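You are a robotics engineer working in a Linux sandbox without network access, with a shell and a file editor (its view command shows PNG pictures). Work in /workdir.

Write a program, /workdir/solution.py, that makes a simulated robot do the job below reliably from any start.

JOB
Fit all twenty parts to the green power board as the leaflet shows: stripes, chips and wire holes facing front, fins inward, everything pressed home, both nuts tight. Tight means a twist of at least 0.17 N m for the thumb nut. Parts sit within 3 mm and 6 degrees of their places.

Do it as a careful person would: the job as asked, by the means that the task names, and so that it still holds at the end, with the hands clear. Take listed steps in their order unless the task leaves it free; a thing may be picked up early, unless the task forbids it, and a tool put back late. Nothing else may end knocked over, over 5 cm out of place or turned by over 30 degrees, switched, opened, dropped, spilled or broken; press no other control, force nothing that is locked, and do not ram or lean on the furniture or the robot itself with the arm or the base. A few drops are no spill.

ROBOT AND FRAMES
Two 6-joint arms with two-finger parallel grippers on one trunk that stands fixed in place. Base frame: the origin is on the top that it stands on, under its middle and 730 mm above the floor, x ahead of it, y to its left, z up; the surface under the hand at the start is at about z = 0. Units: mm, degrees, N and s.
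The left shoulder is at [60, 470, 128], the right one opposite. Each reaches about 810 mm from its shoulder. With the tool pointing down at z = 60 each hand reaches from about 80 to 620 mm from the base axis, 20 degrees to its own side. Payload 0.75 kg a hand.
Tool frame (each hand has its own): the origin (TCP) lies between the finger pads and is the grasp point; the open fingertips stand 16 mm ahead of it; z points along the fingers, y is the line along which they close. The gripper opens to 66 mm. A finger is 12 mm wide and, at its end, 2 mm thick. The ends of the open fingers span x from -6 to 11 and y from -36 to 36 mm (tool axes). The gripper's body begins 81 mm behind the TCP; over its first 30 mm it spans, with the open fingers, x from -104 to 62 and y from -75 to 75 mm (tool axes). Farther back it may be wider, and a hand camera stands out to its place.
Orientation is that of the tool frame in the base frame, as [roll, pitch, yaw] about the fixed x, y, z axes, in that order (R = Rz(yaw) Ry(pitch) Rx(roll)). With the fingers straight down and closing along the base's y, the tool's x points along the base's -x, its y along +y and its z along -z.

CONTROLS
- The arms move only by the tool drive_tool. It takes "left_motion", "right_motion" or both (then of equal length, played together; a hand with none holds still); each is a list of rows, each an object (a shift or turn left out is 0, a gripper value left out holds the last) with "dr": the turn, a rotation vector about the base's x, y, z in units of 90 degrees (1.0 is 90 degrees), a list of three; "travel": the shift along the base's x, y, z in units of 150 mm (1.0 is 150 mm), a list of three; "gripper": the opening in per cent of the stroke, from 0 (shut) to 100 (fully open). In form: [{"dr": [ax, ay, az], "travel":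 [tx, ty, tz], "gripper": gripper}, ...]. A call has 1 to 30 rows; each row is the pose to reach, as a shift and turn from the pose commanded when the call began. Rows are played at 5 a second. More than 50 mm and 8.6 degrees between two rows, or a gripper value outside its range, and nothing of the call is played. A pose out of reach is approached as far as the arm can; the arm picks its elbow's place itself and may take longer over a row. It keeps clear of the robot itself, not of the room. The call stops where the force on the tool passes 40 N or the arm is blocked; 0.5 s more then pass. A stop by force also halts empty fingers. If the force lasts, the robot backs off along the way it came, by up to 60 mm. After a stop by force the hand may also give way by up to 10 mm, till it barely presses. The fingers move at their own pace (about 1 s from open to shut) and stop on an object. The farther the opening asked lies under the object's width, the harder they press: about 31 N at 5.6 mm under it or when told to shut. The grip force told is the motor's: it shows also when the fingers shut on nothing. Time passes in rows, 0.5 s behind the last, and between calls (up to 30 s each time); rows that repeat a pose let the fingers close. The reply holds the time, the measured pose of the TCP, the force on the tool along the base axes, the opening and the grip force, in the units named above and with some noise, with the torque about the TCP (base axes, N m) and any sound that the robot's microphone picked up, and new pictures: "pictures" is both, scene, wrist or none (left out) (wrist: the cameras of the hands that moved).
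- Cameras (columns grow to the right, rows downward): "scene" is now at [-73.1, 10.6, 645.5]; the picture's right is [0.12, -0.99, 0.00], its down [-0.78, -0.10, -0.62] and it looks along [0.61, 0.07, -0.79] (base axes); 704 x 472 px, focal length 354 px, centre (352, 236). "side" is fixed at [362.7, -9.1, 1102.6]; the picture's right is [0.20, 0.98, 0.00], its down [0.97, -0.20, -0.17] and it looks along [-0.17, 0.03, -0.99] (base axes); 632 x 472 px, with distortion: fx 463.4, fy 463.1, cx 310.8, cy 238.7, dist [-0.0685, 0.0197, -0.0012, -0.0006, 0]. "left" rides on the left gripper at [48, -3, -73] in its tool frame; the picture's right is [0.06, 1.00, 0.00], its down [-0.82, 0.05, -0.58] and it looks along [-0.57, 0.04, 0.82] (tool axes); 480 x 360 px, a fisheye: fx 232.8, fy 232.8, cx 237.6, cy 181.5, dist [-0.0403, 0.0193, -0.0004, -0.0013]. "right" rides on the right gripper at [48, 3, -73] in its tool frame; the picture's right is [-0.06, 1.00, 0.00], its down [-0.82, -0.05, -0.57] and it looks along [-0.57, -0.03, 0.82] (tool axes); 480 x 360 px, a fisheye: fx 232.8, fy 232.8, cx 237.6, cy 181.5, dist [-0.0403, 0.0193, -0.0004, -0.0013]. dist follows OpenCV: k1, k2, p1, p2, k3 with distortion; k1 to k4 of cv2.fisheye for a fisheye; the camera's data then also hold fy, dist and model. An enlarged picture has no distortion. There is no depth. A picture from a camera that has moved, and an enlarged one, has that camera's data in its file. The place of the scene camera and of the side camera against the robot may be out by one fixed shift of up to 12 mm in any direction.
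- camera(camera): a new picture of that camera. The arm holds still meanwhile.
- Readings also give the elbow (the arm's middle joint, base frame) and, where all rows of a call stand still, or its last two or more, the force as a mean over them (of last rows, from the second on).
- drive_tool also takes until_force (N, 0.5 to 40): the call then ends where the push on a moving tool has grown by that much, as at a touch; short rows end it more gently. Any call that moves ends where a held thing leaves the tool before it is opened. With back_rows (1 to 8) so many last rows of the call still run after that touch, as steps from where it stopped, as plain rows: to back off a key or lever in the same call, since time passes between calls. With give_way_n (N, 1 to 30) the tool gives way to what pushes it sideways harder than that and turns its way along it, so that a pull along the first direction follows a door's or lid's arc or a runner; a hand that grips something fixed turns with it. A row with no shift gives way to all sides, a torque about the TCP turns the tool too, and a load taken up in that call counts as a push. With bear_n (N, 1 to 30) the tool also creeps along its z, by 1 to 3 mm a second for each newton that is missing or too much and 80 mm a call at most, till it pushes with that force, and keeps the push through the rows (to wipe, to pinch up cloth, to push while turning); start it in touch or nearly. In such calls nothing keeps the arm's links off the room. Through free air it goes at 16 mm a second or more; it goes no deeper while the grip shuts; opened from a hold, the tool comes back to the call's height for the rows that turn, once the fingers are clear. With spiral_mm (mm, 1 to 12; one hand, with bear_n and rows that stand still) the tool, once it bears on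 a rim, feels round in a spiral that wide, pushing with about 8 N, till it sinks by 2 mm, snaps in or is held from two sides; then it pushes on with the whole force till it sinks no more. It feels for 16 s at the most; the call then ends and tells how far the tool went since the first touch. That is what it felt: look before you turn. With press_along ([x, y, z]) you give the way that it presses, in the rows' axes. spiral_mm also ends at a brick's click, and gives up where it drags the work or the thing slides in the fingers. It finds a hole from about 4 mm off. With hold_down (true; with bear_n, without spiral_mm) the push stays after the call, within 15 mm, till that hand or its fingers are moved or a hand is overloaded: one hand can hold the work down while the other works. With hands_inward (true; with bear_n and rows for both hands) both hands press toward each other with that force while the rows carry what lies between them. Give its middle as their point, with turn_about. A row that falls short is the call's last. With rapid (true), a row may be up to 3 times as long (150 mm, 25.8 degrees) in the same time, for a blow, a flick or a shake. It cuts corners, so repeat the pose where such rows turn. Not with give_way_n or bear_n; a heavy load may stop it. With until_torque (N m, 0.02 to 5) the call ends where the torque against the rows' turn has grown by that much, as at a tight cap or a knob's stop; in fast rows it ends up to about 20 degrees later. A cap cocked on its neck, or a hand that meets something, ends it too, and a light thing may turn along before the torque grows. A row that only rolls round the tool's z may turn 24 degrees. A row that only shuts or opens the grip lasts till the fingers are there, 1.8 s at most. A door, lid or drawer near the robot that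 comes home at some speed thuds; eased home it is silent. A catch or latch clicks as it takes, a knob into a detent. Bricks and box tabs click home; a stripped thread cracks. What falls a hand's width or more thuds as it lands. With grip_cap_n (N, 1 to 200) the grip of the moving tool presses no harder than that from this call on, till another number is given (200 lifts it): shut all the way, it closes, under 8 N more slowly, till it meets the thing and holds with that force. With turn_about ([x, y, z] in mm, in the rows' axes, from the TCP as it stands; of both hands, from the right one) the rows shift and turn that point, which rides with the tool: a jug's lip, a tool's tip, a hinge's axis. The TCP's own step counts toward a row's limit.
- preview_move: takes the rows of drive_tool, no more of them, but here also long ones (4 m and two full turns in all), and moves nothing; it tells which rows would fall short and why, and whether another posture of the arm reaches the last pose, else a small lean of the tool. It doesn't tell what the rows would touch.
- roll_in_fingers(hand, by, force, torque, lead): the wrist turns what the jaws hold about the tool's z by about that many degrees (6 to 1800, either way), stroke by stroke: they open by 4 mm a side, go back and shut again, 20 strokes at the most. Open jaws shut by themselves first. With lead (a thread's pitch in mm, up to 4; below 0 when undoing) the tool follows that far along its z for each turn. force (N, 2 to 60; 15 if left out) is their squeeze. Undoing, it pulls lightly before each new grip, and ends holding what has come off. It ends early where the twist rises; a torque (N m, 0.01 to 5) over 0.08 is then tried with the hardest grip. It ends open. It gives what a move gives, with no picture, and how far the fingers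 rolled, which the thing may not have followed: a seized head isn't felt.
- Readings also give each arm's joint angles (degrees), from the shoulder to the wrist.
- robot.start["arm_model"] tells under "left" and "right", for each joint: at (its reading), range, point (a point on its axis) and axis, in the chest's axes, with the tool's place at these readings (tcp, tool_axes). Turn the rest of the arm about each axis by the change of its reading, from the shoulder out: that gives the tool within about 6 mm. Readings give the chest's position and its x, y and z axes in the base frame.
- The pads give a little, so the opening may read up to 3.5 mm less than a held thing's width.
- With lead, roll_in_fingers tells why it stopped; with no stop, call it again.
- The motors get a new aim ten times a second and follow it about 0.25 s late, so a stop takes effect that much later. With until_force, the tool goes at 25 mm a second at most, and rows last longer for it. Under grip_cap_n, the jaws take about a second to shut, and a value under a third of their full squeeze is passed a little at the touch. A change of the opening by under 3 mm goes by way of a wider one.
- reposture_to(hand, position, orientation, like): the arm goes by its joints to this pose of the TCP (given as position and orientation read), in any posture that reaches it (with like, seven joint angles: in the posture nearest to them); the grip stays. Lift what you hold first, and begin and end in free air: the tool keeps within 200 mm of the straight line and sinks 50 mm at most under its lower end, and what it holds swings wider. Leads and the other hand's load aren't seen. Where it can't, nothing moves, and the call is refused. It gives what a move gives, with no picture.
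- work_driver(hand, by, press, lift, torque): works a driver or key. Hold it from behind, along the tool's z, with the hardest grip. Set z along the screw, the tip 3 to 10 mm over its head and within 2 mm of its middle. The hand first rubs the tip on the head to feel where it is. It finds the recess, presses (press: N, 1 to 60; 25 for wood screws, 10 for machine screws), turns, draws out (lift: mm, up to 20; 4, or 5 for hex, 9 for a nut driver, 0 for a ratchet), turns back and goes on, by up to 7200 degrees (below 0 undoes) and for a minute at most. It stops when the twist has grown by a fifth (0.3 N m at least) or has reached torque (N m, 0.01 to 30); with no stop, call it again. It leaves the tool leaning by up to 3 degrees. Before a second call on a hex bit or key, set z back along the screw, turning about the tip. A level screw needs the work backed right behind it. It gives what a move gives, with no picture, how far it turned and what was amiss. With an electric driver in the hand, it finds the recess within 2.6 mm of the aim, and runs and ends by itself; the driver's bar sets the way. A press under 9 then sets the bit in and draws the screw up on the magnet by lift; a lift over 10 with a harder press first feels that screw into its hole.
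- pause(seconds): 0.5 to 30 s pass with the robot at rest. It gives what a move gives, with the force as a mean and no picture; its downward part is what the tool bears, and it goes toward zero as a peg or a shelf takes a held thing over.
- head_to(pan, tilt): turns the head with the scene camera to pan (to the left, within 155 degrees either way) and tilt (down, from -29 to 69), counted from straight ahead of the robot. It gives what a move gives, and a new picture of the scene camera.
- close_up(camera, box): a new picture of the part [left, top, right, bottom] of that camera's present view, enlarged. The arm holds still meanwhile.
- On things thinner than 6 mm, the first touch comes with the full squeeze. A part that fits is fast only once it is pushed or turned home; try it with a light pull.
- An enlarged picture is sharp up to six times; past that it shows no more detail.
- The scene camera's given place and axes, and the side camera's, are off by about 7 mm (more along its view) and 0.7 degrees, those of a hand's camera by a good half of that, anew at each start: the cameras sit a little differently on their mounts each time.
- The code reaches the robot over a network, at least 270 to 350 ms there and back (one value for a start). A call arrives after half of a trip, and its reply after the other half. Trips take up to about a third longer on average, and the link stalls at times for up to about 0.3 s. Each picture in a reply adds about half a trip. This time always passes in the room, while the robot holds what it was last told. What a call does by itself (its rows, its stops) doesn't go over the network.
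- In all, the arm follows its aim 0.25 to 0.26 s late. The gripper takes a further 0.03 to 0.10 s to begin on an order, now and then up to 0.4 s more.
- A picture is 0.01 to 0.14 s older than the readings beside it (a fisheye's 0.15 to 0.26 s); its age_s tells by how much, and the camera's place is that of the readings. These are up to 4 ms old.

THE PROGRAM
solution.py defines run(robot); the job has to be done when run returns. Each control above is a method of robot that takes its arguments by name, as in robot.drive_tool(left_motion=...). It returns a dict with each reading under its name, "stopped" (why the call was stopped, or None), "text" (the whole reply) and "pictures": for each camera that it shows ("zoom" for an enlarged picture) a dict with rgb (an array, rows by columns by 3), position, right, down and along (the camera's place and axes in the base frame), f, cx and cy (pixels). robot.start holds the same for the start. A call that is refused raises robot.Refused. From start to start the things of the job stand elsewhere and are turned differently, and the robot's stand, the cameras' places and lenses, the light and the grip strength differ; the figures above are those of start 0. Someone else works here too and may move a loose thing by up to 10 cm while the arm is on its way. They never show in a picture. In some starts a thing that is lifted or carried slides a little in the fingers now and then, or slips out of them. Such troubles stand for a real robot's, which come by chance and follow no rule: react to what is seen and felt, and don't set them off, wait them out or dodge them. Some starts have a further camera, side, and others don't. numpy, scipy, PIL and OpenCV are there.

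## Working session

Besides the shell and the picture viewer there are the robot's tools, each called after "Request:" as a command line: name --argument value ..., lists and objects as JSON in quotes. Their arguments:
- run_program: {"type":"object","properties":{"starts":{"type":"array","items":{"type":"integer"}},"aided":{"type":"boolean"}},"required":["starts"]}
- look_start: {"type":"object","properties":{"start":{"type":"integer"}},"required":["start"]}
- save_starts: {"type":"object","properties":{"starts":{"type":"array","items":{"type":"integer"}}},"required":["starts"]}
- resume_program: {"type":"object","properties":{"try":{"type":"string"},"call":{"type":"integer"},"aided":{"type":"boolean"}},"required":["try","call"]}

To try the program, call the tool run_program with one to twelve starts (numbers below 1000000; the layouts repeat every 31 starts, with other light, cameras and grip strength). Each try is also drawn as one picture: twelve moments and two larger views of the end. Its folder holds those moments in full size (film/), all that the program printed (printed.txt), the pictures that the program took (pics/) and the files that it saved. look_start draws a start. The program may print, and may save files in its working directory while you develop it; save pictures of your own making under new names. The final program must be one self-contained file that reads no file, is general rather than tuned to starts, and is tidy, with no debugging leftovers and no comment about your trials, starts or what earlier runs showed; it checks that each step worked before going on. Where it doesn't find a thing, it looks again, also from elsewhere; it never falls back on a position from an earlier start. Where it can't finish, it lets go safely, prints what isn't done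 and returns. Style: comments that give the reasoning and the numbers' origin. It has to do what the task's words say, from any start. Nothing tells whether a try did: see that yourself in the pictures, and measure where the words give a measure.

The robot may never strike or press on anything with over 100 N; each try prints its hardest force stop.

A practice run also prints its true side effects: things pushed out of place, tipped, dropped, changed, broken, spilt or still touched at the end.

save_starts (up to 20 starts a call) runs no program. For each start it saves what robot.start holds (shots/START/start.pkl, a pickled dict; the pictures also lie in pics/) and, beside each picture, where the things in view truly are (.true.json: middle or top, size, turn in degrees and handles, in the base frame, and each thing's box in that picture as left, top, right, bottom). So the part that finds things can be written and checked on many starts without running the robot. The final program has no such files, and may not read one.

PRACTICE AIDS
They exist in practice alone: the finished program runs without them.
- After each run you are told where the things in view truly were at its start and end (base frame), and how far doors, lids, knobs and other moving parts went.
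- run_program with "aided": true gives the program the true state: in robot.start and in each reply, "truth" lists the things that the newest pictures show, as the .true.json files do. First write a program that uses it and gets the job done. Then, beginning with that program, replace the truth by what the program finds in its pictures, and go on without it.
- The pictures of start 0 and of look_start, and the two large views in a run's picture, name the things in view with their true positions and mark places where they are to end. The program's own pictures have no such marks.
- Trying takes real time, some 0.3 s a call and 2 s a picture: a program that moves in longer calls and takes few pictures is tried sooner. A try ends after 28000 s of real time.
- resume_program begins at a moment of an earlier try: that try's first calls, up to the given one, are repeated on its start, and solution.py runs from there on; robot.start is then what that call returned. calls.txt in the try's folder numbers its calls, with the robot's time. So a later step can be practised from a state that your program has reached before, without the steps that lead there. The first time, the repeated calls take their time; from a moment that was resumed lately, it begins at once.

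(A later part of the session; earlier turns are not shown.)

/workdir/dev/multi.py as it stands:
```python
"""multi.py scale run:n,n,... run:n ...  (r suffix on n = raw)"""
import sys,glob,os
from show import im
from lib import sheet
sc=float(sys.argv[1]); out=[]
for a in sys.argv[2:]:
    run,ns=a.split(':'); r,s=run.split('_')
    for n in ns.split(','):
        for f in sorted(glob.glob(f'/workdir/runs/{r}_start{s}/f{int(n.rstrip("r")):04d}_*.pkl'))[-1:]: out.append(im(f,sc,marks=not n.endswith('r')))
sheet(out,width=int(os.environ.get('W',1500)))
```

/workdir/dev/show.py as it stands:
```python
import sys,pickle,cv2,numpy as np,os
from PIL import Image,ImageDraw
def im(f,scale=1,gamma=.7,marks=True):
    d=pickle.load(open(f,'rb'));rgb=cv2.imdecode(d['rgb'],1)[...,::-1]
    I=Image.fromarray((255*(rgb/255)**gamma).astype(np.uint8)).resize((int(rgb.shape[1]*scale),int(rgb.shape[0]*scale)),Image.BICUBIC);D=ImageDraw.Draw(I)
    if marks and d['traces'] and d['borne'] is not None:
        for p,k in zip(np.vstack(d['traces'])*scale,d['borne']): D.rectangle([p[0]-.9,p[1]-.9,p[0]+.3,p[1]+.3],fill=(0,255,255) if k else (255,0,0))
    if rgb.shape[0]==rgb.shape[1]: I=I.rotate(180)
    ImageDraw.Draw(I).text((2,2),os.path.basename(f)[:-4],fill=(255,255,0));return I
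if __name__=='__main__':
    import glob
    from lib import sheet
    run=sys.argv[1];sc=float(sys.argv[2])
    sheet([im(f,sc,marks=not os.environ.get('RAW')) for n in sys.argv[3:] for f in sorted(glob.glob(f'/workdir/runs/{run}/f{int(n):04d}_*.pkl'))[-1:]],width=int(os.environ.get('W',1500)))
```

```bash
cd /workdir; cat src/d_arm.py
```

```text
# ------------------------------------------------------------------------------------------------
# One arm. Its readings lie up to 25 mm and 7 degrees from the truth, but steadily so: the hand's
# camera measures the difference. It is kept as nine numbers: an error of each joint's angle, and
# a shift of the whole arm, since the head's camera, which gives the world frame, sits out of place.
# ------------------------------------------------------------------------------------------------

JOINTS = [0, 1, 3, 4, 5, 6]                    # the third of the seven readings never moves
DOWN = pose(yaw=180, roll=180)                 # fingers down, closing along y, camera in front
TIPS = pose(2.5, 0, 16)                        # the middle between the fingertips, in the tool frame
FULL_OPENING = 66.0
WIDE = (80, 10, 400, 330)                      # the part of a hand's picture that looks past the fingers
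# Friction stops each joint this far short of its aim (the shoulder's share grows with the reach),
# and the arm's weight pulls the joints off their aims by about the second set of angles.
PLAY, PLAY_PER_MM = np.array([0.1, 0.3, 0.4, 0.2, 0.25, 0.2]), np.array([0, 0.0015, 0, 0, 0, 0])
USUAL_SAG, SAG_SPREAD = np.array([0, 0.7, 0.55, -0.1, -0.2, 0]), np.array([0.5, 1, 1, 0.5, 0.5, 0.5])
# The joints' springs in N mm per square degree, so that force x (mm per degree) / this is degrees.
STIFFNESS = np.array([13.0, 80.0, 70.0, 10.0, 11.0, 3.2])


class Trouble(Exception):
    """A step didn't work."""


class Mistaken(Trouble):
    """A part lies otherwise than was thought, and now it is known how."""


class Missing(Trouble):
    """A part was looked for everywhere in vain."""


class Link:
    """The robot, with its newest readings."""

    def __init__(self, robot):
        self.robot, self.reading = robot, robot.start
        self.heard = ''           # sounds since this was last emptied

    def call(self, name, **arguments):
        try:
            reply = getattr(self.robot, name)(**arguments)
        except self.robot.Refused as refusal:
            raise Trouble(f'the robot refused: {refusal}') from refusal
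        if 'left_position' in reply:
            self.reading = reply
        self.heard += str(reply.get('heard', ''))
        dbg_call(name, arguments, reply)  #DBG
        return reply

    def close_up(self, camera, pixels, size, least):
        """An enlarged picture that holds the pixels, at least `least` wide."""
        middle = (pixels.min(0) + pixels.max(0)) / 2
        half = np.minimum(np.maximum(np.ptp(pixels, axis=0), least), size) / 2
        middle = np.clip(middle, half, size - half)
        frame = [int(round(v)) for v in np.r_[middle - half, middle + half]]
        return self.call('close_up', camera=camera, box=frame)['pictures']['zoom']


@functools.lru_cache(maxsize=64)
def fingers(opening):
    return Shape(finger_pair(opening))


@functools.lru_cache(maxsize=64)
def hand(opening):
    return Shape(finger_pair(opening) + gripper_body())


@functools.lru_cache(maxsize=64)
def hand_skin(opening):
    wedges, knuckles, shanks = (finger_pair(opening)[k::3] for k in range(3))
    return np.vstack([skin(wedges, 10), skin(knuckles, 1), skin(shanks, 3), skin(gripper_body(), 6)])


def blend(samples, q):
    """A smooth blend of (joint angles, value) samples that passes through the last one."""
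    seen, values = (np.array(v) for v in zip(*samples[-60:]))

    def likeness(a, b, width):
        return np.exp(-0.5 * (((a[:, None] - b) / (width * np.array([1, 1, 1, 1, 1, 2]))) ** 2).sum(2))

    weights = np.linalg.solve(4 + likeness(seen, seen, 45) + 0.1 * np.eye(len(seen)), values)
    here, last = (4 + likeness(np.array([q, seen[-1]]), seen, 45)) @ weights
    return here + (values[-1] - last) * likeness(q[None], seen[-1:], 25)[0, 0]


class Arm:
    def __init__(self, link, side):
        self.link, self.side = link, side
        start = link.reading
        model, chest = start['arm_model'][side], np.array(start['chest position'])
        self.rest, self.limits = np.array(model['at'])[JOINTS], np.array(model['range'])[JOINTS]
        self.points, self.axes = np.array(model['point'])[JOINTS] + chest, np.array(model['axis'])[JOINTS]
        self.axes /= norm(self.axes, axis=1)[:, None]
        self.sense = np.sign(self.axes[0, 2])    # the left arm's rolling joints count the other way
        self.ready = pose(270, -270 * self.sense, 230) @ DOWN        # in free air, on the way to everything
        self.rest_tool = pose(*(np.array(model['tcp']) + chest))
        self.rest_tool[:3, :3] = Rotation.from_matrix(np.array(model['tool_axes']).T).as_matrix()
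        self.lens = {k: v for k, v in start['pictures'][side].items() if k != 'rgb'}
        self.lens_size = np.array(start['pictures'][side]['rgb'].shape[1::-1])
        self.mount = inv(self.read()) @ camera_pose(self.lens)
        self.fixes = []           # (joint angles as read, error) of each look
        self.sag, self.sags = USUAL_SAG, []      # as it is now, and (joint angles, sag) at earlier stops
        self.command = self.read()               # the pose that the rows have come to
        self.adrift = True        # whether that is unsure, as it is after a stop
        self.held = None          # (shape, pose in the tool frame) of what the fingers hold
        self.parked = self.meets = False         # whether it is out of the way, or at the other hand

    # Kinematics

    def forward(self, q, jacobian=False):
        T, axes, points = np.eye(4), [], []
        for axis, point, angle in zip(self.axes, self.points, q - self.rest):
            axes.append(T[:3, :3] @ axis)
            points.append(apply(T, point))
            turn = step(np.r_[point, axis * angle])
            turn[:3, 3] -= turn[:3, :3] @ point
            T = T @ turn
        T = T @ self.rest_tool
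        if jacobian:
            return T, np.r_[np.radians(np.cross(axes, T[:3, 3] - points)).T, np.transpose(axes)]
        return T

    def posture(self, T):
        """Rough joint angles for a pose, if there are any. The last three axes meet in the wrist."""
        wrist = apply(T @ inv(self.rest_tool), self.points[4]) - self.points[1]
        upper, fore, span = norm(self.points[2] - self.points[1]), norm(self.points[4] - self.points[2]), norm(wrist)
        if not 100 < span < upper + fore - 1:
            return None
        heading, slope = np.degrees([np.arctan2(wrist[1], wrist[0]), np.arccos(wrist[2] / span)])
        # The elbow sits 11 degrees ahead of the line that the shoulder's angle is counted to.
        shoulder = slope - np.degrees(np.arccos((upper ** 2 + span ** 2 - fore ** 2) / (2 * upper * span))) - 11
        forearm = slope + np.degrees(np.arccos((fore ** 2 + span ** 2 - upper ** 2) / (2 * fore * span)))
        z = (inv(pose(yaw=heading, pitch=forearm)) @ T)[:3, :3]
        twist, bend, roll = np.degrees([np.arctan2(z[1, 2], z[0, 2]), np.arctan2(norm(z[:2, 2]), z[2, 2]),
                                        np.arctan2(z[2, 1], -z[2, 0])])
        return np.array([self.sense * heading, shoulder, forearm - shoulder, self.sense * twist, bend, self.sense * roll])

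    def solve(self, T, q=None):
        """Joint angles for a pose, from a guess or in the usual posture; None if there are none."""
        q = self.posture(T) if q is None else q
        for _ in range(0 if q is None else 40):
            now, jacobian = self.forward(q, True)
            miss = np.r_[T[:3, 3] - now[:3, 3], unstep(T @ inv(now))[3:]]
            if norm(miss) < 1e-3:
                return np.r_[q[:5], wrap(q[5])]
            change = np.linalg.lstsq(jacobian, miss, rcond=None)[0]
            q = q + change * min(1, 15 / np.abs(change).max())
        return None

    def get(self, name):
        return np.array(self.link.reading[f'{self.side}_{name}'])

    def read(self):
        return pose(*self.get('position'), *self.get('orientation')[::-1])

    def joints(self):
        q = self.get('joint angles')[JOINTS]
        exact = self.solve(self.read(), q)
        return q if exact is None else exact

    def error(self, q):
        return blend(self.fixes, q) if self.fixes else np.zeros(9)

    def least_error(self, q, T):
        """The least error that puts the tool at T for the readings q; 4 mm of shift count as much as a degree."""
        error, scale = np.zeros(9), np.r_[np.ones(6), 4, 4, 4]
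        for _ in range(6):
            now, jacobian = self.forward(q + error[:6], True)
            jacobian = np.c_[jacobian, np.eye(6, 3)]
            miss = np.r_[T[:3, 3] - now[:3, 3] - error[6:], unstep(T @ inv(now))[3:]]
            error = scale * (np.linalg.pinv(jacobian * scale) @ (miss + jacobian @ error))
        return error

    def tool(self):
        """Where the tool truly is, as far as is known."""
        q = self.joints()
        error = self.error(q)
        return pose(*error[6:]) @ self.forward(q + error[:6])

    def aim(self, T):
        """The joint readings at which the tool truly has the pose T; None if it's out of reach."""
        q = true = None
        for _ in range(3):          # the error depends a little on the answer
            error = self.error(q) if q is not None else self.fixes[-1][1] if self.fixes else np.zeros(9)
            true = self.solve(pose(*-error[6:]) @ T, true)
            if true is None:
                return None
            q = true - error[:6]
        inside = (q > self.limits[:, 0] + 2) & (q < self.limits[:, 1] - 2)
        return q if inside.all() else None

    def outward(self, T):
        """The level direction from the shoulder to a pose, and the distance."""
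        way = np.r_[T[:2, 3] - self.points[0, :2], 0]
        return way / norm(way), norm(way)

    def within_reach(self, T):
        """A pose in free air, drawn towards the shoulder as far as it has to be."""
        drawn = (pose(*-by * self.outward(T)[0]) @ T for by in (0, 10, 20, 35, 60, 100))
        return next((T for T in drawn if (q := self.aim(T)) is not None and q[2] > 24), T)

    # Moves

    def rows(self, path):
        return [{'travel': ((T[:3, 3] - self.command[:3, 3]) / 150).tolist(),
                 'dr': (unstep(T @ inv(self.command))[3:] / 90).tolist()} for T in path]

    def drive(self, path, opening=None, **options):
        """Commands a list of poses, five a second."""
        for first in range(0, len(path), 25):
            rows = self.rows(path[first:first + 25])
            if opening is not None:
                rows[0]['gripper'] = float(np.clip(100 * opening / FULL_OPENING, 0, 100))
            reply = self.link.call('drive_tool', **{self.side + '_motion': rows}, **options)
            self.command = path[first + len(rows) - 1]
            # A stop leaves the arm slack where it is; a search that ran out leaves it pulling sideways.
            if reply['stopped'] or 'spiral_mm' in options or any('out of reach' in key for key in reply):
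                self.command, self.adrift = self.forward(self.joints() - self.sag), True
                if not reply['stopped']:
                    self.regain_command()
                break
        self.check_hold()
        return reply

    def check_hold(self):
        if self.held and self.get('opening') < 0.3:
            self.held = None
            raise Trouble('it slipped out of the fingers')

    def by_joints(self, q):
        """Goes by the joints. Rows only tell changes; this move, to a pose given in full, makes the command known."""
        T = self.forward(q - self.sag)
        turn = Rotation.from_matrix(T[:3, :3]).as_euler('xyz', degrees=True)
        reply = self.link.call('reposture_to', hand=self.side, position=T[:3, 3].tolist(), orientation=turn.tolist(),
                               like=np.insert(q, 2, 0).tolist())
        self.command, self.adrift = T, False
        if reply['stopped']:
            self.command, self.adrift = self.forward(self.joints() - self.sag), True
        return reply

    def regain_command(self):
        with contextlib.suppress(Trouble):
            self.by_joints(self.joints())

    def swing(self, T):
        """Goes to a true pose through free air, for moves that turn the hand a long way."""
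        self.sag, self.parked = USUAL_SAG, False
        try:
            reply = self.by_joints(self.needed(T))
        except Trouble:               # the robot finds its way more easily from there
            self.by_joints(self.needed(self.ready))
            reply = self.by_joints(self.needed(T))
        self.check_hold()
        if reply['stopped']:
            raise Trouble('the hand met something')

    def commanded(self):
        q = self.solve(self.command, self.joints())
        return self.joints() if q is None else q

    def between(self, q0, q1, share):
        """A pose on the straight way. The hand turns as its joints would, so the wrist can't wind past its stop."""
        T = self.forward(q0 + share * (q1 - q0))
        T[:3, 3] = (1 - share) * self.forward(q0)[:3, 3] + share * self.forward(q1)[:3, 3]
        return T

    def line(self, q0, q1, pace):
        """Rows from q0 to q1 that start and end gently, at most `pace` mm and 8 degrees apart."""
        marks = [self.between(q0, q1, s) for s in np.linspace(0, 1, 9)]
        angle = 8 * max(norm(unstep(b @ inv(a))[3:]) for a, b in zip(marks, marks[1:]))
        count = int(np.ceil(1.3 * max(norm(marks[-1][:3, 3] - marks[0][:3, 3]) / pace, angle / 8, 0.1)))
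        return [self.between(q0, q1, 0.5 * t + 0.5 * t * t * (3 - 2 * t)) for t in np.arange(1, count + 1) / count]

    def needed(self, T):
        q = self.aim(T)
        if q is None:
            raise Trouble('out of reach')
        return q

    def clears_itself(self, T):
        """Whether the hand can come down on T without meeting the arm's own base or the mast."""
        outward, reach = self.outward(T)
        if reach > 280 and norm(T[:2, 3]) > 210:
            return True
        # The command may lie some millimetres lower and nearer than the pose that it brings about.
        joints = [self.aim(pose(*(shift - 5 * outward)) @ T) for shift in ((0, 0, 105), (0, 0, 50), (0, 0, -6))]
        if any(q is None for q in joints):
            return False
        path = self.line(self.commanded(), joints[0], 45)[::4] + [self.forward(q) for q in joints]
        reply = self.link.call('preview_move', **{self.side + '_motion': self.rows(path)})
        return not any('fall short' in key for key in reply)

    def lead(self, q, change):
        """What a command needs beyond the angles q for the joints to go on the way of `change`."""
        reach = self.outward(self.forward(q))[1]
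        return np.clip(change / 0.1, -1, 1) * (PLAY + PLAY_PER_MM * reach) - self.sag

    def move(self, T, opening=None, pace=45.0, free=True):
        """Goes straight to the true pose T.

        The first row takes up the joints' play, so that all of them set off together. A short move
        through `free` air shows how far the sag was misjudged.
        """
        self.parked = False
        if free and self.adrift:
            self.regain_command()
        q0, q1 = self.joints(), self.needed(T)
        early, late = self.solve(self.between(q0, q1, 0.05), q0), self.solve(self.between(q0, q1, 0.95), q1)
        if early is None or late is None:
            raise Trouble('out of reach')
        start = q0 + self.lead(q0, 20 * (early - q0))
        far = np.abs(q1 - q0)[:3].max() > 15
        if far:
            self.sags.append((q0, self.sag))
            weights = [np.exp(-0.5 * (norm((q - q1)[1:3]) / 15) ** 2) for q, _ in self.sags]
            self.sag = np.average([USUAL_SAG] + [sag for _, sag in self.sags], 0, [0.1] + weights)
        path = self.line(self.commanded(), start, 45) + self.line(start, q1 + self.lead(q1, 20 * (q1 - late)), pace)
        reply = self.drive(path + path[-1:] * int(far), opening)
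        _pk.dump((DBG.n, self.side, free, far, bool(self.held), q0, q1, 20 * (q1 - late), self.joints(), self.commanded(), self.sag, pace, bool(reply['stopped'])), open('moves.pk', 'ab'))  #DBG
        if free and reply['stopped']:
            raise Trouble('the hand met something')
        if free and not far:
            self.sag = self.sag + 0.5 * np.minimum(np.abs(q1 - q0) / 0.1, 1) * np.clip(self.joints() - q1, -0.6, 0.6)
            self.sag = np.clip(self.sag, USUAL_SAG - SAG_SPREAD, USUAL_SAG + SAG_SPREAD)
        note('    moved', unstep(inv(T @ DOWN) @ self.tool() @ DOWN), 'sag', self.sag, 'far' if far else '')  #DBG

    def miss(self, T, point):
        return apply(self.tool(), point) - apply(T, point)

    def home_in(self, T, point, aside, height=2.0, tries=3):
        """Moves to T until a point in the tool frame is that near its goal. Gives what is still missing."""
        for _ in range(tries):
            self.move(T, pace=12)
            miss = self.miss(T, point)
            if norm(miss[:2]) < aside and abs(miss[2]) < height:
                break
        return miss

    def press(self, T, force, point):
        """Bears down, at a point in the tool frame, on what holds the tool at the true pose T.

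        Each joint is bent by just what that force asks of it, so that nothing is pushed sideways.
        """
        q = self.needed(T)
        tool, jacobian = self.forward(q, True)
        lever = apply(tool, point) - tool[:3, 3]
        sinking = -(jacobian[2] + np.radians(np.cross(jacobian[3:].T, lever)[:, 2]))
        downward = np.linalg.solve(jacobian, [0, 0, -3, 0, 0, 0])
        path = self.line(self.commanded(), q + self.lead(q, downward) + force * sinking / STIFFNESS, 5)
        return self.drive(path + path[-1:] * 2)

    def slacken(self, opening=None):
        """Takes the command back to where the arm is."""
        path = self.line(self.commanded(), self.joints() - self.sag, 8)
        return self.drive(path + path[-1:] * (1 if opening is None else 2), opening)

    def rolled(self):
        """How far the last joint stands from its middle, counted like `roll`."""
        return self.sense * self.joints()[5]

    def roll(self, angle, pace=20.0, **options):
        """Turns the last joint alone, clockwise from above for a positive angle."""
        turns = np.linspace(0, angle, int(np.ceil(abs(angle) / pace)) + 1)[1:]
        return self.drive([self.command @ pose(yaw=a) for a in turns], **options)

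    def grip(self, opening):
        return self.drive([self.command], float(min(opening, FULL_OPENING)))

    # Looks

    def view(self, points=None):
        """A picture of the hand's camera: a wide one, or an enlarged one of points in the tool frame."""
        if points is None:
            pixels = np.reshape(WIDE, (2, 2))
        else:
            p = apply(inv(self.mount), points)
            radius = np.hypot(p[:, 0], p[:, 1])[:, None] + 1e-9
            pixels = self.lens['f'] * p[:, :2] / radius * np.arctan2(radius, p[:, 2:]) + (self.lens['cx'], self.lens['cy'])
            pixels = np.clip(np.vstack([pixels - 12, pixels + 12]), WIDE[:2], WIDE[2:])
        picture = self.link.close_up(self.side, pixels, self.lens_size, 80)
        tool = self.tool()
        return View(picture, tool @ self.mount, self.carried(tool)[:1])

    def carried(self, tool):
        """The fingers and what they hold, for the tool at a given pose."""
        things = [(fingers(round(float(self.get('opening')))), tool)]
        return things + ([(self.held[0], tool @ self.held[1])] if self.held else [])

    def measure_mount(self):
        """The camera sits some millimetres off its stated place; the fingertips show by how much.

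        A look at another opening has to bear the result out.
        """
        for count, opening in enumerate((40, 26, 48, 32)):
            self.grip(opening)
            view = self.view(apply(TIPS, [(x, y, z) for x in (-15, 15) for y in (-40, 40) for z in (0, -30)]))
            view.T = self.mount
            tips = Shape(finger_pair(float(self.get('opening'))))
            fit = Fit([view], [(tips, np.eye(4))], [], self.mount, [4, 4, 5, 0.15, 0.15, 0.3])
            dbg_fit('mount', fit, view)  #DBG
            if fit.quality > 0.6:
                agrees = count and norm(fit.step[:3]) < 1.5
                self.mount = self.mount @ step(-fit.step / 2) if agrees else inv(fit.move) @ self.mount
                if agrees:
                    return
        raise Trouble('the fingers are not seen')

    def take_bearings(self, things, pivot):
        """Looks at things whose poses are known and learns where the tool is. Gives the picture."""
        view, q = self.view(), self.joints()
        cover = self.carried(view.T @ inv(self.mount))
        near = self.fixes and np.abs(q - self.fixes[-1][0]).max() < 15
        doubts = [[1.5, 1.5, 2, 0.7, 0.7, 0.7]] if near else []
        fit, move = None, np.eye(4)
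        for doubt in doubts + ([[4, 4, 4, 1.5, 1.5, 1.5]] if self.fixes else []):
            fit = Fit([view], things, cover, pivot, doubt)
            if fit.quality > 0.65:
                break
        if not fit or fit.quality <= 0.65:
            for _, rough in find(view, things, pivot, 45, range(-9, 10, 3), 1.8, cover=cover)[:3]:
                other = Fit([view], [(shape, rough @ T) for shape, T in things], cover, rough @ pivot, [3, 3, 9, 3, 3, 2.5])
                if not fit or other.quality > fit.quality:
                    fit, move = other, rough
                if fit.quality > 0.65:
                    break
        dbg_fit('bearings', fit, view, unstep(inv(pivot) @ fit.move @ move @ pivot))  #DBG
        if fit.quality < 0.5 or fit.count < 60:
            return None
        # Once both supports have been seen, a great jump means that one has been shifted, or mistaken.
        if len(self.fixes) > 1 and norm(unstep(inv(pivot) @ fit.move @ move @ pivot)[:3]) > 22:
            return None
        view.T = inv(fit.move @ move) @ view.T
        self.fixes.append((q, self.least_error(q, view.T @ inv(self.mount))))
        return view
```

```bash
cd /workdir; cat dev/lg.sh; cat dev/off.py; cat exp/fulldrop.py; cat src/f_bench.py; cat src/z_dbg.py
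```

```text
#!/bin/bash
# lg.sh run from to [grep -v pattern]
awk -v a=${2:-0} -v b=${3:-99999} '$1>=a && $1<=b' /workdir/runs/$1/log.txt | grep -v "${4:-  drive }" | sed -E 's/ \+- \[.*//; s/\[ +/[/g; s/ +\]/]/g; s/  +/ /g; s/([0-9]\.[0-9])[0-9]/\1/g; s/\. / /g; s/\.\]/]/g; s/ q0\.([0-9]) / q.\1 /' | cut -c1-${W:-150}
"""Offline access to saved fits of a run."""
from lib import *
import re
def note(*a):
    if os.environ.get("NOTE"): print("   ",*a,flush=True)
def dbg_fit(*a,**k): pass
class DBG: all=False
for _f in ('d_arm','e_kit','f_bench','g_plan','h_job'):
    exec(compile(open(f'/workdir/src/{_f}.py').read(),f'/workdir/src/{_f}.py','exec'))
def unpack(d):
    rgb=cv2.imdecode(d['rgb'],1)[...,::-1].copy()
    p=dict(rgb=rgb,f=d['f'],cx=d['centre'][0],cy=d['centre'][1]); v=View(p,d['T']); v.pic=p; v.name=''; return v
def saved(f):
    v=unpack(pickle.load(open(f,'rb'))); v.name=f.split('runs/')[-1][:-4]; return v
def shot(run,n):
    return saved(sorted(glob.glob(f'/workdir/runs/{run}/f{n:04d}_*.pkl'))[-1])
def state(run,k):
    return pickle.load(open(sorted(glob.glob(f'/workdir/runs/{run}/s*_'+(f'before{k}' if isinstance(k,int) else k)+'.state'))[0],'rb'))
def vec(l): return np.array(re.search(r'\[([^\]]*)\]',l).group(1).split(),float)
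def section(run,name):
    out=[];on=False
    for l in open(f'/workdir/runs/{run}/log.txt'):
        if ' GRIP ' in l: on=name in l
        if on: out.append(l)
    return out
def job_from(d):
    job=Job.__new__(Job); job.link=None; b=job.bench=Bench(None); job.arms={}
    if 'rest' in d:
        r=d['rest']; b.T=dict(board=r['board_T'],**r['mat_T']); b.head,b.eye=r['head'],r['eye']
    else:
        b.__dict__.update(d['bench']); b.first_views=[unpack(v) for v in d['views']]
    for p,st in zip(b.parts,d['parts']): p.T,p.state=st[0],st[1].replace('loose','packed')
    for side,v in d['arms'].items():
        a=job.arms[side]=Arm.__new__(Arm); a.__dict__.update(v); a.held=None; a.sense=np.sign(a.axes[0,2]); a.ready=pose(270,-270*a.sense,230)@DOWN
        a.fixes=[(q,e if len(e)==9 else a.least_error(q,a.forward(q+e))) for q,e in a.fixes]
    return job
class Dropper(Job):
    def insert(self, arm, part):
        k = self.bench.parts.index(part)
        if k not in self.plan:
            return super().insert(arm, part)
        share = self.plan.pop(k)
        self.rise(arm)
        T = arm.tool(); way = np.r_[self.bench.place(part)[:2, 3] - T[:2, 3], 0]
        if share > 0.05: arm.move(arm.within_reach(pose(*share * way) @ T))
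        arm.held = None
        arm.move(arm.within_reach(pose(*(share * way + min(70, (1 - share) * norm(way)) * way / norm(way))) @ T), opening=66)
        note('DROPPED', part.name, share)
        raise Trouble('DROPPED on purpose')


def run(robot):
    job = Dropper(robot)
    rng = np.random.default_rng(int(1000 * sum(map(abs, robot.start['left_position'] + robot.start['right_position']))))
    w = np.array([1, 1, .5, .5, 1, 1, 3, 3, 1, 2, 2, 1, .5, .5, .5, .5, .5, .5, .5, .5])
    job.plan = {int(k): float(rng.uniform(0, 0.9)) for k in rng.choice(20, 3, replace=False, p=w / w.sum())}
    note('PLAN', job.plan)
    try:
        job.prepare()
        DBG.views = True  #DBG
        job.assemble()
    except Trouble as trouble:
        print('Stopped:', trouble)
    for _ in range(3):
        with contextlib.suppress(Trouble):
            job.free_hands()
            break
    dbg_fit('end', Fit([], [], [], np.eye(4), [1] * 6), job.bench.view(corners(job.bench.shapes['board'], job.bench.T['board'], 10)))  #DBG
    if job.undone():
        print('Not fitted:', ', '.join(part.name for part in job.undone()))
# ------------------------------------------------------------------------------------------------
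# What stands where. All poses are in one world frame: the base frame as the head's camera sees it,
# levelled on the board.
# ------------------------------------------------------------------------------------------------

BOARD_HEIGHT, MAT_HEIGHT = 22.0, 14.0          # top faces of the board and of the foam, over the table


class Bench:
    """The three supports, that is the board and the left and the right mat, and the parts on them."""

    def __init__(self, link):
        self.link, self.parts = link, kit()
        self.shapes = {'board': Shape(board()), 'left': Shape(mat(125, 122.5)), 'right': Shape(mat(100, 110))}
        self.table = Shape(table()), np.eye(4)
        self.T = {}
        self.head = self.eye = None
        self.first_views = []     # the table as it was at first

    def place(self, part):
        return self.T['board'] @ part.place

    def usual(self, part):
        """A part's poses in its mat and on the board."""
        return self.T[part.side] @ part.rest, self.place(part)

    def on(self, support, but=None):
        """A support and its parts. The board's own print is a better guide than parts that have play."""
        if support == 'board':
            parts = [(p.shape.blank, p.T) for p in self.parts if p.state == 'fitted' and p is not but]
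        else:
            parts = [(p.shape, p.T) for p in self.parts if p.state == 'packed' and p.side == support and p is not but]
        return [(self.shapes[support], self.T[support]), *parts]

    def everything(self, but=None):
        return [thing for support in self.T for thing in self.on(support, but)] + [self.table]

    def nearest(self, point):
        return min(self.T, key=lambda support: norm(self.T[support][:2, 3] - point[:2]))

    def bare(self):
        """Places on the table, in front of the board's jig and beside the mast."""
        return [(self.T['board'][0, 3] - 185, y) for y in (-170, -130, 130, 170)]

    def ground(self, point):
        """The height of the support or the table under a point."""
        things = [(self.shapes[support], T) for support, T in self.T.items()]
        return max(0.0, 200 - cast(things, np.r_[point[:2], 200], np.array([[0, 0, -1.0]]))[0][0])

    def sunk(self, points):
        """How deep the points lie under the top of the table or of a support, at most."""
        depths = [-points[:, 2]]
        for support, T in self.T.items():
            local, top = apply(inv(T), points), self.shapes[support].solids[0].points.max(0)
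            depths.append((top - np.c_[np.abs(local[:, :2]), local[:, 2]]).min(1))
        return np.max(depths)

    def view(self, points):
        """An enlarged picture of the head's camera that holds the points."""
        p = apply(inv(self.eye), points)
        pixels = self.head['f'] * p[:, :2] / p[:, 2:] + (self.head['cx'], self.head['cy'])
        return View(self.link.close_up('scene', pixels, self.head['size'], self.head['size'] / 6), self.eye)

    def overview(self):
        fields = [((90, 560), y) for y in (340, 0, -340)] + [((-70, 130), y) for y in (200, -200)]
        return [self.view([(x, y + side, 0) for x in span for side in (-200, 200)]) for span, y in fields]

    def search(self, things, about, reach, yaws, doubt):
        """The pose of a group of things that stands within `reach` of the pose `about`."""
        def placed(T):
            return [(shape, T @ own) for shape, own in things]

        view = self.view(corners(things[0][0], about, reach) * (1, 1, 0))
        for _, move in find(view, placed(about), about, reach, yaws, 3.0)[:3]:
            T = move @ about
            close = self.view(np.vstack([corners(shape, own, 8) for shape, own in placed(T)]))
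            fit = Fit([close], placed(T), [], T, doubt)
            dbg_fit('search', fit, close)  #DBG
            if fit.quality > 0.55:
                return fit.move @ T
        raise Trouble('the board or a mat is not seen')

    def survey(self, tilt):
        picture = self.link.call('head_to', pan=0, tilt=tilt)['pictures']['scene']
        self.head = {k: picture[k] for k in ('f', 'cx', 'cy')} | {'size': np.array(picture['rgb'].shape[1::-1])}
        self.eye = camera_pose(picture)
        T = self.search([(self.shapes['board'], np.eye(4))], pose(340, 40, BOARD_HEIGHT), 110, range(-12, 13, 4),
                        [3, 3, 10, 1, 1, 2])
        # The head's camera errs mostly along its view, and the board is level at a known height.
        ray = T[:3, 3] - self.eye[:3, 3]
        self.T['board'] = pose(*(T[:3, 3] + ray * (BOARD_HEIGHT - T[2, 3]) / ray[2]), yaw_of(T))
        self.eye = self.T['board'] @ inv(T) @ self.eye
        for side, y in (('left', 385), ('right', -290)):
            self.find_mat(side, pose(330, y, MAT_HEIGHT), 140, 48)
        self.first_views = self.overview()
        note('board', {k: unstep(v) for k, v in self.T.items()})  #DBG

    def find_mat(self, side, about, reach, turn):
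        packed = [p for p in self.parts if p.side == side and p.state == 'packed']
        things = [(self.shapes[side], np.eye(4))] + [(p.shape, p.rest) for p in packed]
        T = self.search(things, about, reach, range(-turn, turn + 1, 4), [3, 3, 0.5, 0.1, 0.1, 3])
        self.T[side] = pose(*T[:2, 3], MAT_HEIGHT, yaw_of(T))
        for part in packed:
            part.T = self.T[side] @ part.rest

    def sightings(self, part):
        """Places at which the head seems to see a lost part, the plainest first."""
        known = self.everything(part)
        gone = [(p.shape, self.usual(p)[0]) for p in self.parts if p.state != 'packed']
        found = [spot for view, first in zip(self.overview(), self.first_views)
                 for spot in spots(view, part.shape, known, (first, gone), 4)]
        points = [point for _, point in sorted(found, key=lambda spot: -spot[0])]
        return [p for k, p in enumerate(points) if all(norm(p - other) > 20 for other in points[:k])]
import pickle as _pk, time as _tm
from PIL import Image as _Im, ImageDraw as _Dr
np.set_printoptions(precision=2, suppress=True, linewidth=200)
class DBG:
    data = []; n = 0; pics = 0; t = 0.0; save = True; views = False; norock = False; all = False; askew = 0; log = open('log.txt', 'w')
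def note(*a):
    print(DBG.n, '%.0fs' % DBG.t, *a, file=DBG.log, flush=True)
def dbg_call(name, kw, r):
    DBG.n += 1; DBG.t = r.get('time_s', DBG.t)
    if name in ('close_up', 'camera', 'head_to', 'preview_move'):
        if r.get('heard'): note('   heard', r['heard'])
        return
    h = kw.get('hand') or ('left' if 'left_motion' in kw else 'right')
    opts = {k: v for k, v in kw.items() if not k.endswith('_motion')}
    note('  ', name[:5], h[0], len(kw.get(h + '_motion', [])), opts or '', r[h + '_position'], 'F', r[h + '_force'], 'o', r[h + '_opening'], r[h + '_gripper_force'], r['stopped'] or '', *[f'{k}={v}' for k, v in r.items() if not k.startswith(('left_', 'right_', 'chest', 'head', 'text', 'time_s', 'stopped', 'pictures')) and 'joints allow' not in k], *([r[h + '_mean force']] if h + '_mean force' in r and 'bear_n' in kw else []))
def dbg_fit(tag, fit, view, extra=''):
    note('  fit', tag, 'q%.2f' % fit.quality, fit.count, fit.step, extra if len(extra) else '', '+-', fit.error)
    if DBG.save:
        _pk.dump(dict(riders=[own for _, own in view.riders], T=view.T, f=view.f, centre=view.centre, traces=[(t.pixels.astype(np.float32)) for t in getattr(fit, 'traces', [])], borne=getattr(fit, 'borne', None), rgb=cv2.imencode('.jpg', view.raw[..., ::-1], [1, 93])[1]), open(f'f{DBG.n:04d}_{tag}.pkl', 'wb'))
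def dbg_state(tag, obj):
    link = obj.link; robot = link.robot; link.robot = None; rd = link.reading
    link.reading = {k: v for k, v in rd.items() if k != 'pictures'}
    try: _pk.dump(obj.dump(), open(f's{DBG.n:04d}_{tag}.state', 'wb'))
    finally: link.robot = robot; link.reading = rd
IDS = {(399, 444): 31, (313, 389): 32, (325, 367): 33, (274, 316): 34, (361, 424): 35, (340, 323): 36, (313, 278): 37, (283, 309): 38, (307, 285): 39, (401, 393): 40, (248, 387): 41, (392, 448): 42}
def start_id(robot):
    p = robot.start['left_position']; k = min(IDS, key=lambda k: abs(k[0] - p[0]) + abs(k[1] - p[1])); return IDS[k]
def dbg_pack(view):
    return dict(T=view.T, f=view.f, centre=view.centre, traces=[], borne=None, rgb=cv2.imencode('.jpg', view.raw[..., ::-1], [1, 95])[1])
def dbg_unpack(d):
    return View(dict(rgb=cv2.imdecode(d['rgb'], 1)[..., ::-1].copy(), f=d['f'], cx=d['centre'][0], cy=d['centre'][1]), d['T'])
```

```bash
cd /workdir; W=170 dev/lg.sh 042_start47 455 560 | grep -v "moved\|fit bearings" | head -70
```

```text
458 786s fit part q1.0 134 [-0.0 0 -0.0 0.0 -0 0.0] 
460 789s fit part q1.0 155 [-0.0 0.0 -0.0 0.0 0 -0.0] 
462 792s shut [0.9 0.4 0.7 -0 0.1 -0.0] width 40 39.1
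464 794s fit stayed q1.0 149 [0.0 0.1 -0.2 -0.0 0.0 0.0] 
467 802s DROPPED clamp bar 0.700290615277189
467 802s TROUBLE clamp bar DROPPED on purpose
470 806s fit search q.9 604 [-0.5 0.5 -0.5 0.0 0.0 -0.1] 
472 806s fit search q.9 591 [-0 0 0.0 -0.0 -0.0 -0] 
479 806s SPOTS [[359.0, 208.0, 0.0]]
480 806s fit guess q.9 155 [0.0 0.0 0.0 0 0 0.0] [np.float64(0.997959183673469)]
483 821s doubles [0.9] [0]
483 821s likeliest [0] [0] 0 0.0 0.0
483 821s fit found q.9 161 [0.0 -0 -0 -0 -0 -0] [0.9 2794.9 1 361.5 205.0 8.5 -0.1 -0.0 0.9]
483 821s FOUND clamp bar stray [361.6 204.3 4.0 -7.6 5.3 89.6]
483 821s GRIP clamp bar [('left', 18.1, 40, [0, -25, 0, -127, -127, 0]), ('right', 13.5, 40, [0, 0, 3, 24, -24, 88])]
488 838s fit part q.9 300 [-0.0 -0.4 0.5 -2.9 1.2 -0.2] 
491 841s fit part q1.0 243 [0.2 0.2 -0.3 -0.8 -0.1 0.0] 
494 846s TROUBLE clamp bar the fingers did not get down to it
498 852s fit search q.9 602 [-0.0 -0.0 -0.4 0.0 0.0 -0] 
500 852s fit search q.9 591 [0.0 -0.0 -0 -0.0 -0.0 0] 
507 852s SPOTS [[359.0, 208.0, 0.0]]
508 852s fit guess q.9 155 [0.0 0.0 0.0 0 0 0.0] [np.float64(0.9989898989899)]
511 868s doubles [0.9] [0]
511 868s likeliest [0] [0] 0 0.0 0.0
511 868s fit found q.9 162 [0 -0 -0 -0 -0.0 -0] [0.9 2819.3 1 361.5 204.9 8.4 -0.1 -0.0 0.9]
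511 868s FOUND clamp bar stray [361.6 204.3 4.0 -7.5 5.3 89.6]
511 868s GRIP clamp bar [('left', 18.6, 40, [0, 25, 0, 127, 127, 0]), ('right', 13.5, 40, [0, 0, 3, 24, -24, 88])]
517 890s fit part q.9 225 [0.4 -0.2 0.7 -4.0 1.1 -0.2] 
520 893s fit part q1.0 231 [0.2 0.0 -0.0 -0.0 -0.0 -0.0] 
523 898s TROUBLE clamp bar the fingers did not get down to it
528 908s fit search q.9 604 [-0 0 -0.4 0.0 0.0 0] 
530 908s fit search q.9 591 [-0.0 0.0 0.0 -0.0 -0.0 -0] 
537 908s SPOTS [[359.0, 208.0, 0.0]]
538 908s fit guess q.9 155 [0.0 0.0 0.0 0 0 0.0] [np.float64(0.997959183673469)]
541 923s doubles [0.9] [0]
541 923s likeliest [0] [0] 0 0.0 0.0
541 923s fit found q.9 147 [0.0 -0 0 0 -0.0 0.0] [0.9 2732.7 1 361.5 205.0 8.1 0.1 -0.0 -0.9]
541 923s FOUND clamp bar stray [361.3 205.7 13.1 123.5 -123.7 10.9]
541 923s GRIP clamp bar [('left', 20.8, 40, [0, -25, 0, -127, -127, 0]), ('right', 13.5, 40, [0, 0, 3, 24, -24, 88])]
546 939s fit part q.9 292 [-0.1 -0.6 0.6 -2.9 1.4 -0.4] 
550 943s fit part q1.0 242 [0.2 0.2 -0.7 -0.7 -0.0 0.1] 
553 948s TROUBLE clamp bar the fingers did not get down to it
557 954s fit search q.9 603 [-0.0 0.0 -0.4 0.0 0.0 -0] 
559 954s fit search q.9 591 [-0 0 0.0 -0.0 -0.0 0] 
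```

```bash
cd /workdir; grep -n "TROUBLE\|FOUND\|DROPPED\|SPOTS" runs/042_start52/log.txt | cut -c1-170 | head -40; echo; grep -n "TROUBLE\|FOUND\|DROPPED\|GRIP striped" runs/042_start54/log.txt | cut -c1-200 | head -40
```

```text
398:218 326s DROPPED ring choke 0.21760882342049084
399:218 326s TROUBLE ring choke DROPPED on purpose
404:230 330s SPOTS [[513.0, -174.0, 0.0]]
412:234 352s FOUND ring choke stray [ 519.46 -164.06   18.17  -54.44  -89.56   90.48]
714:389 620s DROPPED front heat sink 0.8819284374847993
715:389 620s TROUBLE front heat sink DROPPED on purpose
720:401 624s SPOTS [[418.0, 80.0, 22.0], [435.0, 150.0, 42.0], [424.0, 159.0, 61.0]]
728:407 648s FOUND front heat sink stray [408.28  76.48  66.36 165.5   -6.53 -57.51]
729:407 648s TROUBLE front heat sink no grip reaches it
734:419 671s SPOTS [[418.0, 80.0, 22.0], [435.0, 150.0, 42.0], [424.0, 159.0, 61.0]]
742:425 695s FOUND front heat sink stray [408.3   76.48  66.23 165.58  -6.37 -57.68]
743:425 695s TROUBLE front heat sink no grip reaches it
748:437 719s SPOTS [[418.0, 80.0, 22.0], [435.0, 150.0, 42.0], [424.0, 159.0, 61.0]]
756:443 744s FOUND front heat sink stray [408.28  76.39  66.29 165.59  -6.41 -57.54]
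757:443 744s TROUBLE front heat sink no grip reaches it
762:455 770s SPOTS [[418.0, 80.0, 22.0], [435.0, 150.0, 42.0], [424.0, 159.0, 61.0]]
770:461 793s FOUND front heat sink stray [408.3   76.49  66.32 165.52  -6.45 -57.57]
771:461 793s TROUBLE front heat sink no grip reaches it
776:473 816s SPOTS [[418.0, 80.0, 22.0], [435.0, 150.0, 42.0], [424.0, 159.0, 61.0]]
784:479 838s FOUND front heat sink stray [408.29  76.46  66.25 165.56  -6.39 -57.69]
785:479 838s TROUBLE front heat sink no grip reaches it
790:491 862s SPOTS [[418.0, 80.0, 22.0], [435.0, 150.0, 42.0], [424.0, 159.0, 61.0]]
798:497 885s FOUND front heat sink stray [408.26  76.48  66.31 165.59  -6.42 -57.48]
799:497 885s TROUBLE front heat sink no grip reaches it
804:509 908s SPOTS [[418.0, 80.0, 22.0], [435.0, 150.0, 42.0], [424.0, 159.0, 61.0]]
812:515 930s FOUND front heat sink stray [408.27  76.49  66.25 165.57  -6.37 -57.65]
813:515 930s TROUBLE front heat sink no grip reaches it
818:527 954s SPOTS [[418.0, 80.0, 22.0], [435.0, 150.0, 42.0], [424.0, 159.0, 61.0]]
826:533 978s FOUND front heat sink stray [408.34  76.46  66.33 165.5   -6.48 -57.59]
827:533 978s TROUBLE front heat sink no grip reaches it
832:545 1000s SPOTS [[418.0, 80.0, 22.0], [435.0, 150.0, 42.0], [424.0, 159.0, 61.0]]
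840:551 1023s FOUND front heat sink stray [408.27  76.52  66.28 165.52  -6.43 -57.67]
841:551 1023s TROUBLE front heat sink no grip reaches it
846:563 1047s SPOTS [[418.0, 80.0, 22.0], [435.0, 150.0, 42.0], [424.0, 159.0, 61.0]]
854:569 1070s FOUND front heat sink stray [408.26  76.47  66.38 165.56  -6.51 -57.37]
855:569 1070s TROUBLE front heat sink no grip reaches it
860:581 1094s SPOTS [[418.0, 80.0, 22.0], [435.0, 150.0, 42.0], [424.0, 159.0, 61.0]]
868:587 1117s FOUND front heat sink stray [408.28  76.55  66.33 165.48  -6.48 -57.61]
869:587 1117s TROUBLE front heat sink no grip reaches it
874:599 1138s SPOTS [[418.0, 80.0, 22.0], [435.0, 150.0, 42.0], [424.0, 159.0, 61.0]]

397:213 332s DROPPED ring choke 0.025498617661938772
398:213 332s TROUBLE ring choke DROPPED on purpose
411:229 357s FOUND ring choke stray [ 476.97 -318.13   25.8   -73.75   71.64   67.95]
459:257 425s TROUBLE ring choke the fingers did not get it
487:283 473s FOUND ring choke stray [ 168.16 -171.33   11.31  131.09    0.14  122.89]
734:410 712s DROPPED rear heat sink 0.3738496412684104
735:410 712s TROUBLE rear heat sink DROPPED on purpose
748:428 739s FOUND rear heat sink stray [522.65 304.79  16.44 -47.83 -82.53 -46.2 ]
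1317:731 1289s GRIP striped capacitor 1 [('left', 0.0, 30, [0, 0, 12, 0, 0, -90])]
1344:745 1323s DROPPED striped capacitor 1 0.7562681224569168
1345:745 1323s TROUBLE striped capacitor 1 DROPPED on purpose
1359:765 1346s TROUBLE striped capacitor 1 out of reach
1373:785 1377s TROUBLE striped capacitor 1 out of reach
1387:805 1412s TROUBLE striped capacitor 1 out of reach
1401:825 1446s TROUBLE striped capacitor 1 out of reach
1415:845 1482s TROUBLE striped capacitor 1 out of reach
1429:865 1516s TROUBLE striped capacitor 1 out of reach
1443:885 1552s TROUBLE striped capacitor 1 out of reach
1463:908 1596s TROUBLE striped capacitor 1 out of reach
1477:928 1630s TROUBLE striped capacitor 1 out of reach
1491:948 1663s TROUBLE striped capacitor 1 out of reach
1511:971 1708s TROUBLE striped capacitor 1 out of reach
1537:997 1763s TROUBLE striped capacitor 1 out of reach
1544:1014 1779s TROUBLE striped capacitor 1 out of reach
```

```bash
cd /workdir; W=190 dev/lg.sh 042_start47 484 494 zzz; W=190 dev/lg.sh 042_start54 745 790 zzz | head -40; cd dev; python multi.py 0.8 042_47:483,488,491 042_52:407r 042_54:759,779
```

```text
484 833s drive l 12 [357.1, 496.8, 276.1] F [-2.6, -0.3, -4.7] o 40.1 0.1 
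484 833s moved [2.5 0.1 -4.7 -0.1 0.8 -0.1] sag [-0.0 0.8 0.5 -0.0 -0.1 -0.0] far
485 837s drive l 12 [342.0, 196.1, 128.2] F [-5.9, 5.1, -0.5] o 47.9 0.2 
485 837s moved [0.3 -0.0 -0.3 0 -0.0 0.3] sag [-0.0 0.9 0.5 -0 -0.1 -0.0] far
486 838s drive l 5 [342.4, 196.0, 58.3] F [0.9, -1.0, 4.0] o 47.9 0.0 
486 838s moved [1.4 0.3 0.6 0.2 -0.3 0.1] sag [-0.0 0.9 0.4 -0.2 -0.1 -0.0] 
487 838s fit bearings q.8 174 [0.1 0.2 1.0 -0.1 0.0 -0.0] [0.1 0.2 1.0 -0.1 0.0 -0.0]
488 838s fit part q.9 300 [-0.0 -0.4 0.5 -2.9 1.2 -0.2] 
489 841s drive l 4 [340.1, 198.4, 37.9] F [6.4, -4.8, -1.8] o 47.9 0.0 
489 841s moved [-0.4 -0.8 -1.0 -0.0 0.1 -0.1] sag [0 1.0 0.3 -0.1 -0.1 -0.1] 
490 841s fit bearings q.9 120 [0.5 0.1 0.2 0.0 0.0 0.0] [0.5 0.1 0.2 0.0 0.0 0.0]
491 841s fit part q1.0 243 [0.2 0.2 -0.3 -0.8 -0.1 0.0] 
492 844s drive l 2 [340.4, 198.2, 36.1] F [-4.2, 3.9, 21.0] o 47.3 0.1 
492 844s moved [-0.8 -3.2 5.9 -0.5 0.0 -0.4] sag [0.0 0.7 0.2 0.0 0.2 -0.3] 
493 845s drive l 2 [340.4, 198.4, 35.9] F [-5.4, 3.9, 22.9] o 47.6 0.0 
493 845s moved [-0.8 -3.0 5.8 -0.6 0.0 -0.5] sag [0.0 0.4 0.1 0.3 0.3 -0.5] 
494 846s drive l 2 [340.3, 198.4, 35.9] F [-6.2, 4.8, 27.3] o 47.6 0.1 
494 846s moved [-0.9 -3 5.7 -0.6 -0.2 -0.6] sag [0.0 0.1 0.1 0.4 0.3 -0.5] 
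494 846s TROUBLE clamp bar the fingers did not get down to it
745 1323s drive l 4 [284.3, 3.3, 145.6] F [-4.8, 10.8, -3.3] o 65.6 0.1 
745 1323s moved [-0.3 -0.9 0.4 0.0 -0.1 0.1] sag [-0.0 1.3 0.5 -0.0 -0.1 -0.0] far
745 1323s DROPPED striped capacitor 1 0.762681224569168
745 1323s TROUBLE striped capacitor 1 DROPPED on purpose
746 1327s drive l 17 [342.0, 499.1, 281.2] F [-5.5, -1.2, -5.7] o 39.7 0.1 heard=thud, thud
746 1327s moved [-0.9 -0.8 2.0 -0.3 -0.1 -0.3] sag [0.0 0.7 0.5 -0.0 -0.1 0.0] far
748 1327s fit search q.9 597 [-0.0 -0.0 -0.3 0.0 0.0 -0.0] 
750 1327s fit search q.9 587 [-0.0 -0 -0.3 -0.0 -0.0 0] 
757 1327s SPOTS [[561.0, 250.0, 0.0], [559.0, 32.0, 0.0], [560.0, 190.0, 0.0], [537.0, 143.0, 0.0], [559.0, 86.0, 0.0]]
762 1327s fit guess q.4 179 [0.0 0 0.0 0.0 0.0 -0] [np.float64(0.450282485875706)]
763 1346s drive l 12 [535.5, 263.2, 127.7] F [-11.3, 5.4, -2.9] o 65.6 0.0 
763 1346s moved [-0.6 -0.8 -0.7 0.1 0.1 0.0] sag [-0.0 1.3 0.5 -0.0 -0.1 -0] far
764 1346s fit bearings q1.0 70 [-2.1 -0.2 0.4 -0.0 0.1 -0.0] [-2.1 -0.2 0.4 -0.0 0.1 -0.0]
765 1346s doubles [0.4 0.1 0.1 0.0 0.0 0.0 0.0 0.0 0.0 0.0 0.0 0.2 0.1 0.0 0.2 0.5 0.0 0.1] [0, 15]
765 1346s likeliest [78.0 228.9] [0 15.8] 0 0.0 0.0
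765 1346s fit found q.4 174 [-0 -0 0 0 -0 -0] [0.4 47.0 0 559.7 282.3 21.8 -0.4 -0.4 0.7]
765 1346s fit guess q.6 134 [-0 -0 0.0 -0.0 -0 0] [np.float64(0.503703703703704)]
765 1346s TROUBLE striped capacitor 1 out of reach
766 1360s drive l 12 [345.6, 500.1, 282.5] F [5.4, 0.5, 1.1] o 39.7 0.0 
766 1360s moved [2.5 0.1 3.3 -0.2 -0.5 0.1] sag [0.0 0.7 0.5 -0.0 -0.1 0.0] far
768 1360s fit search q.9 587 [0 -0 -0.3 0.0 0.0 0] 
770 1360s fit search q.9 587 [-0 0 -0.3 -0.0 -0.0 -0] 
777 1360s SPOTS [[561.0, 250.0, 0.0], [559.0, 32.0, 0.0], [560.0, 190.0, 0.0], [537.0, 143.0, 0.0], [559.0, 86.0, 0.0]]
782 1360s fit guess q.4 177 [-0 -0 -0 -0 -0 0] [np.float64(0.419889502762431)]
783 1377s drive l 12 [532.5, 261.0, 130.0] F [-11.5, 5.6, -2.5] o 65.6 0.0 
783 1377s moved [-0.5 -1.0 1.2 0.1 0.1 0.0] sag [-0.0 1.3 0.5 -0.0 -0.1 -0] far
784 1377s fit bearings q1.0 72 [0.4 -0.1 -0.1 -0.0 -0.0 -0.0] [0.4 -0.1 -0.1 -0.0 -0.0 -0.0]
785 1377s doubles [0.3 0.2 0.2 0.2 0.2 0.2 0.2 0.2 0.2 0.2 0.2 0.2 0.4 0.3 0.3 0.4 0.3 0.3] [0, 12, 13, 14, 15, 16, 17]
785 1377s likeliest [497.6 980.1 963.9 781.4 713.6 955.7 979.6] [0 -6.8 -14.9 -14.8 -7.6 -9.5 -8.9] 0 0.0 0.0
785 1377s fit found q.3 172 [0 -0.0 -0 0 -0 0] [0.3 40.5 0 564.1 273.5 25.4 -0.3 -0.1 0.9]
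785 1377s fit guess q.6 136 [-0 -0.0 0.0 -0.0 -0.0 0] [np.float64(0.4624060150375937)]
785 1377s TROUBLE striped capacitor 1 out of reach
786 1393s drive l 12 [345.6, 497.9, 284.4] F [6.4, 0.2, 2.7] o 39.7 0.0 
786 1393s moved [2.3 -2.1 5.2 -0.3 -0.6 -0.1] sag [0.0 0.7 0.5 -0.0 -0.1 0.0] far
788 1393s fit search q.9 587 [-0 -0 -0.3 0.0 0.0 0] 
790 1393s fit search q.9 587 [-0 0 -0.3 -0.0 -0.0 0] 
```

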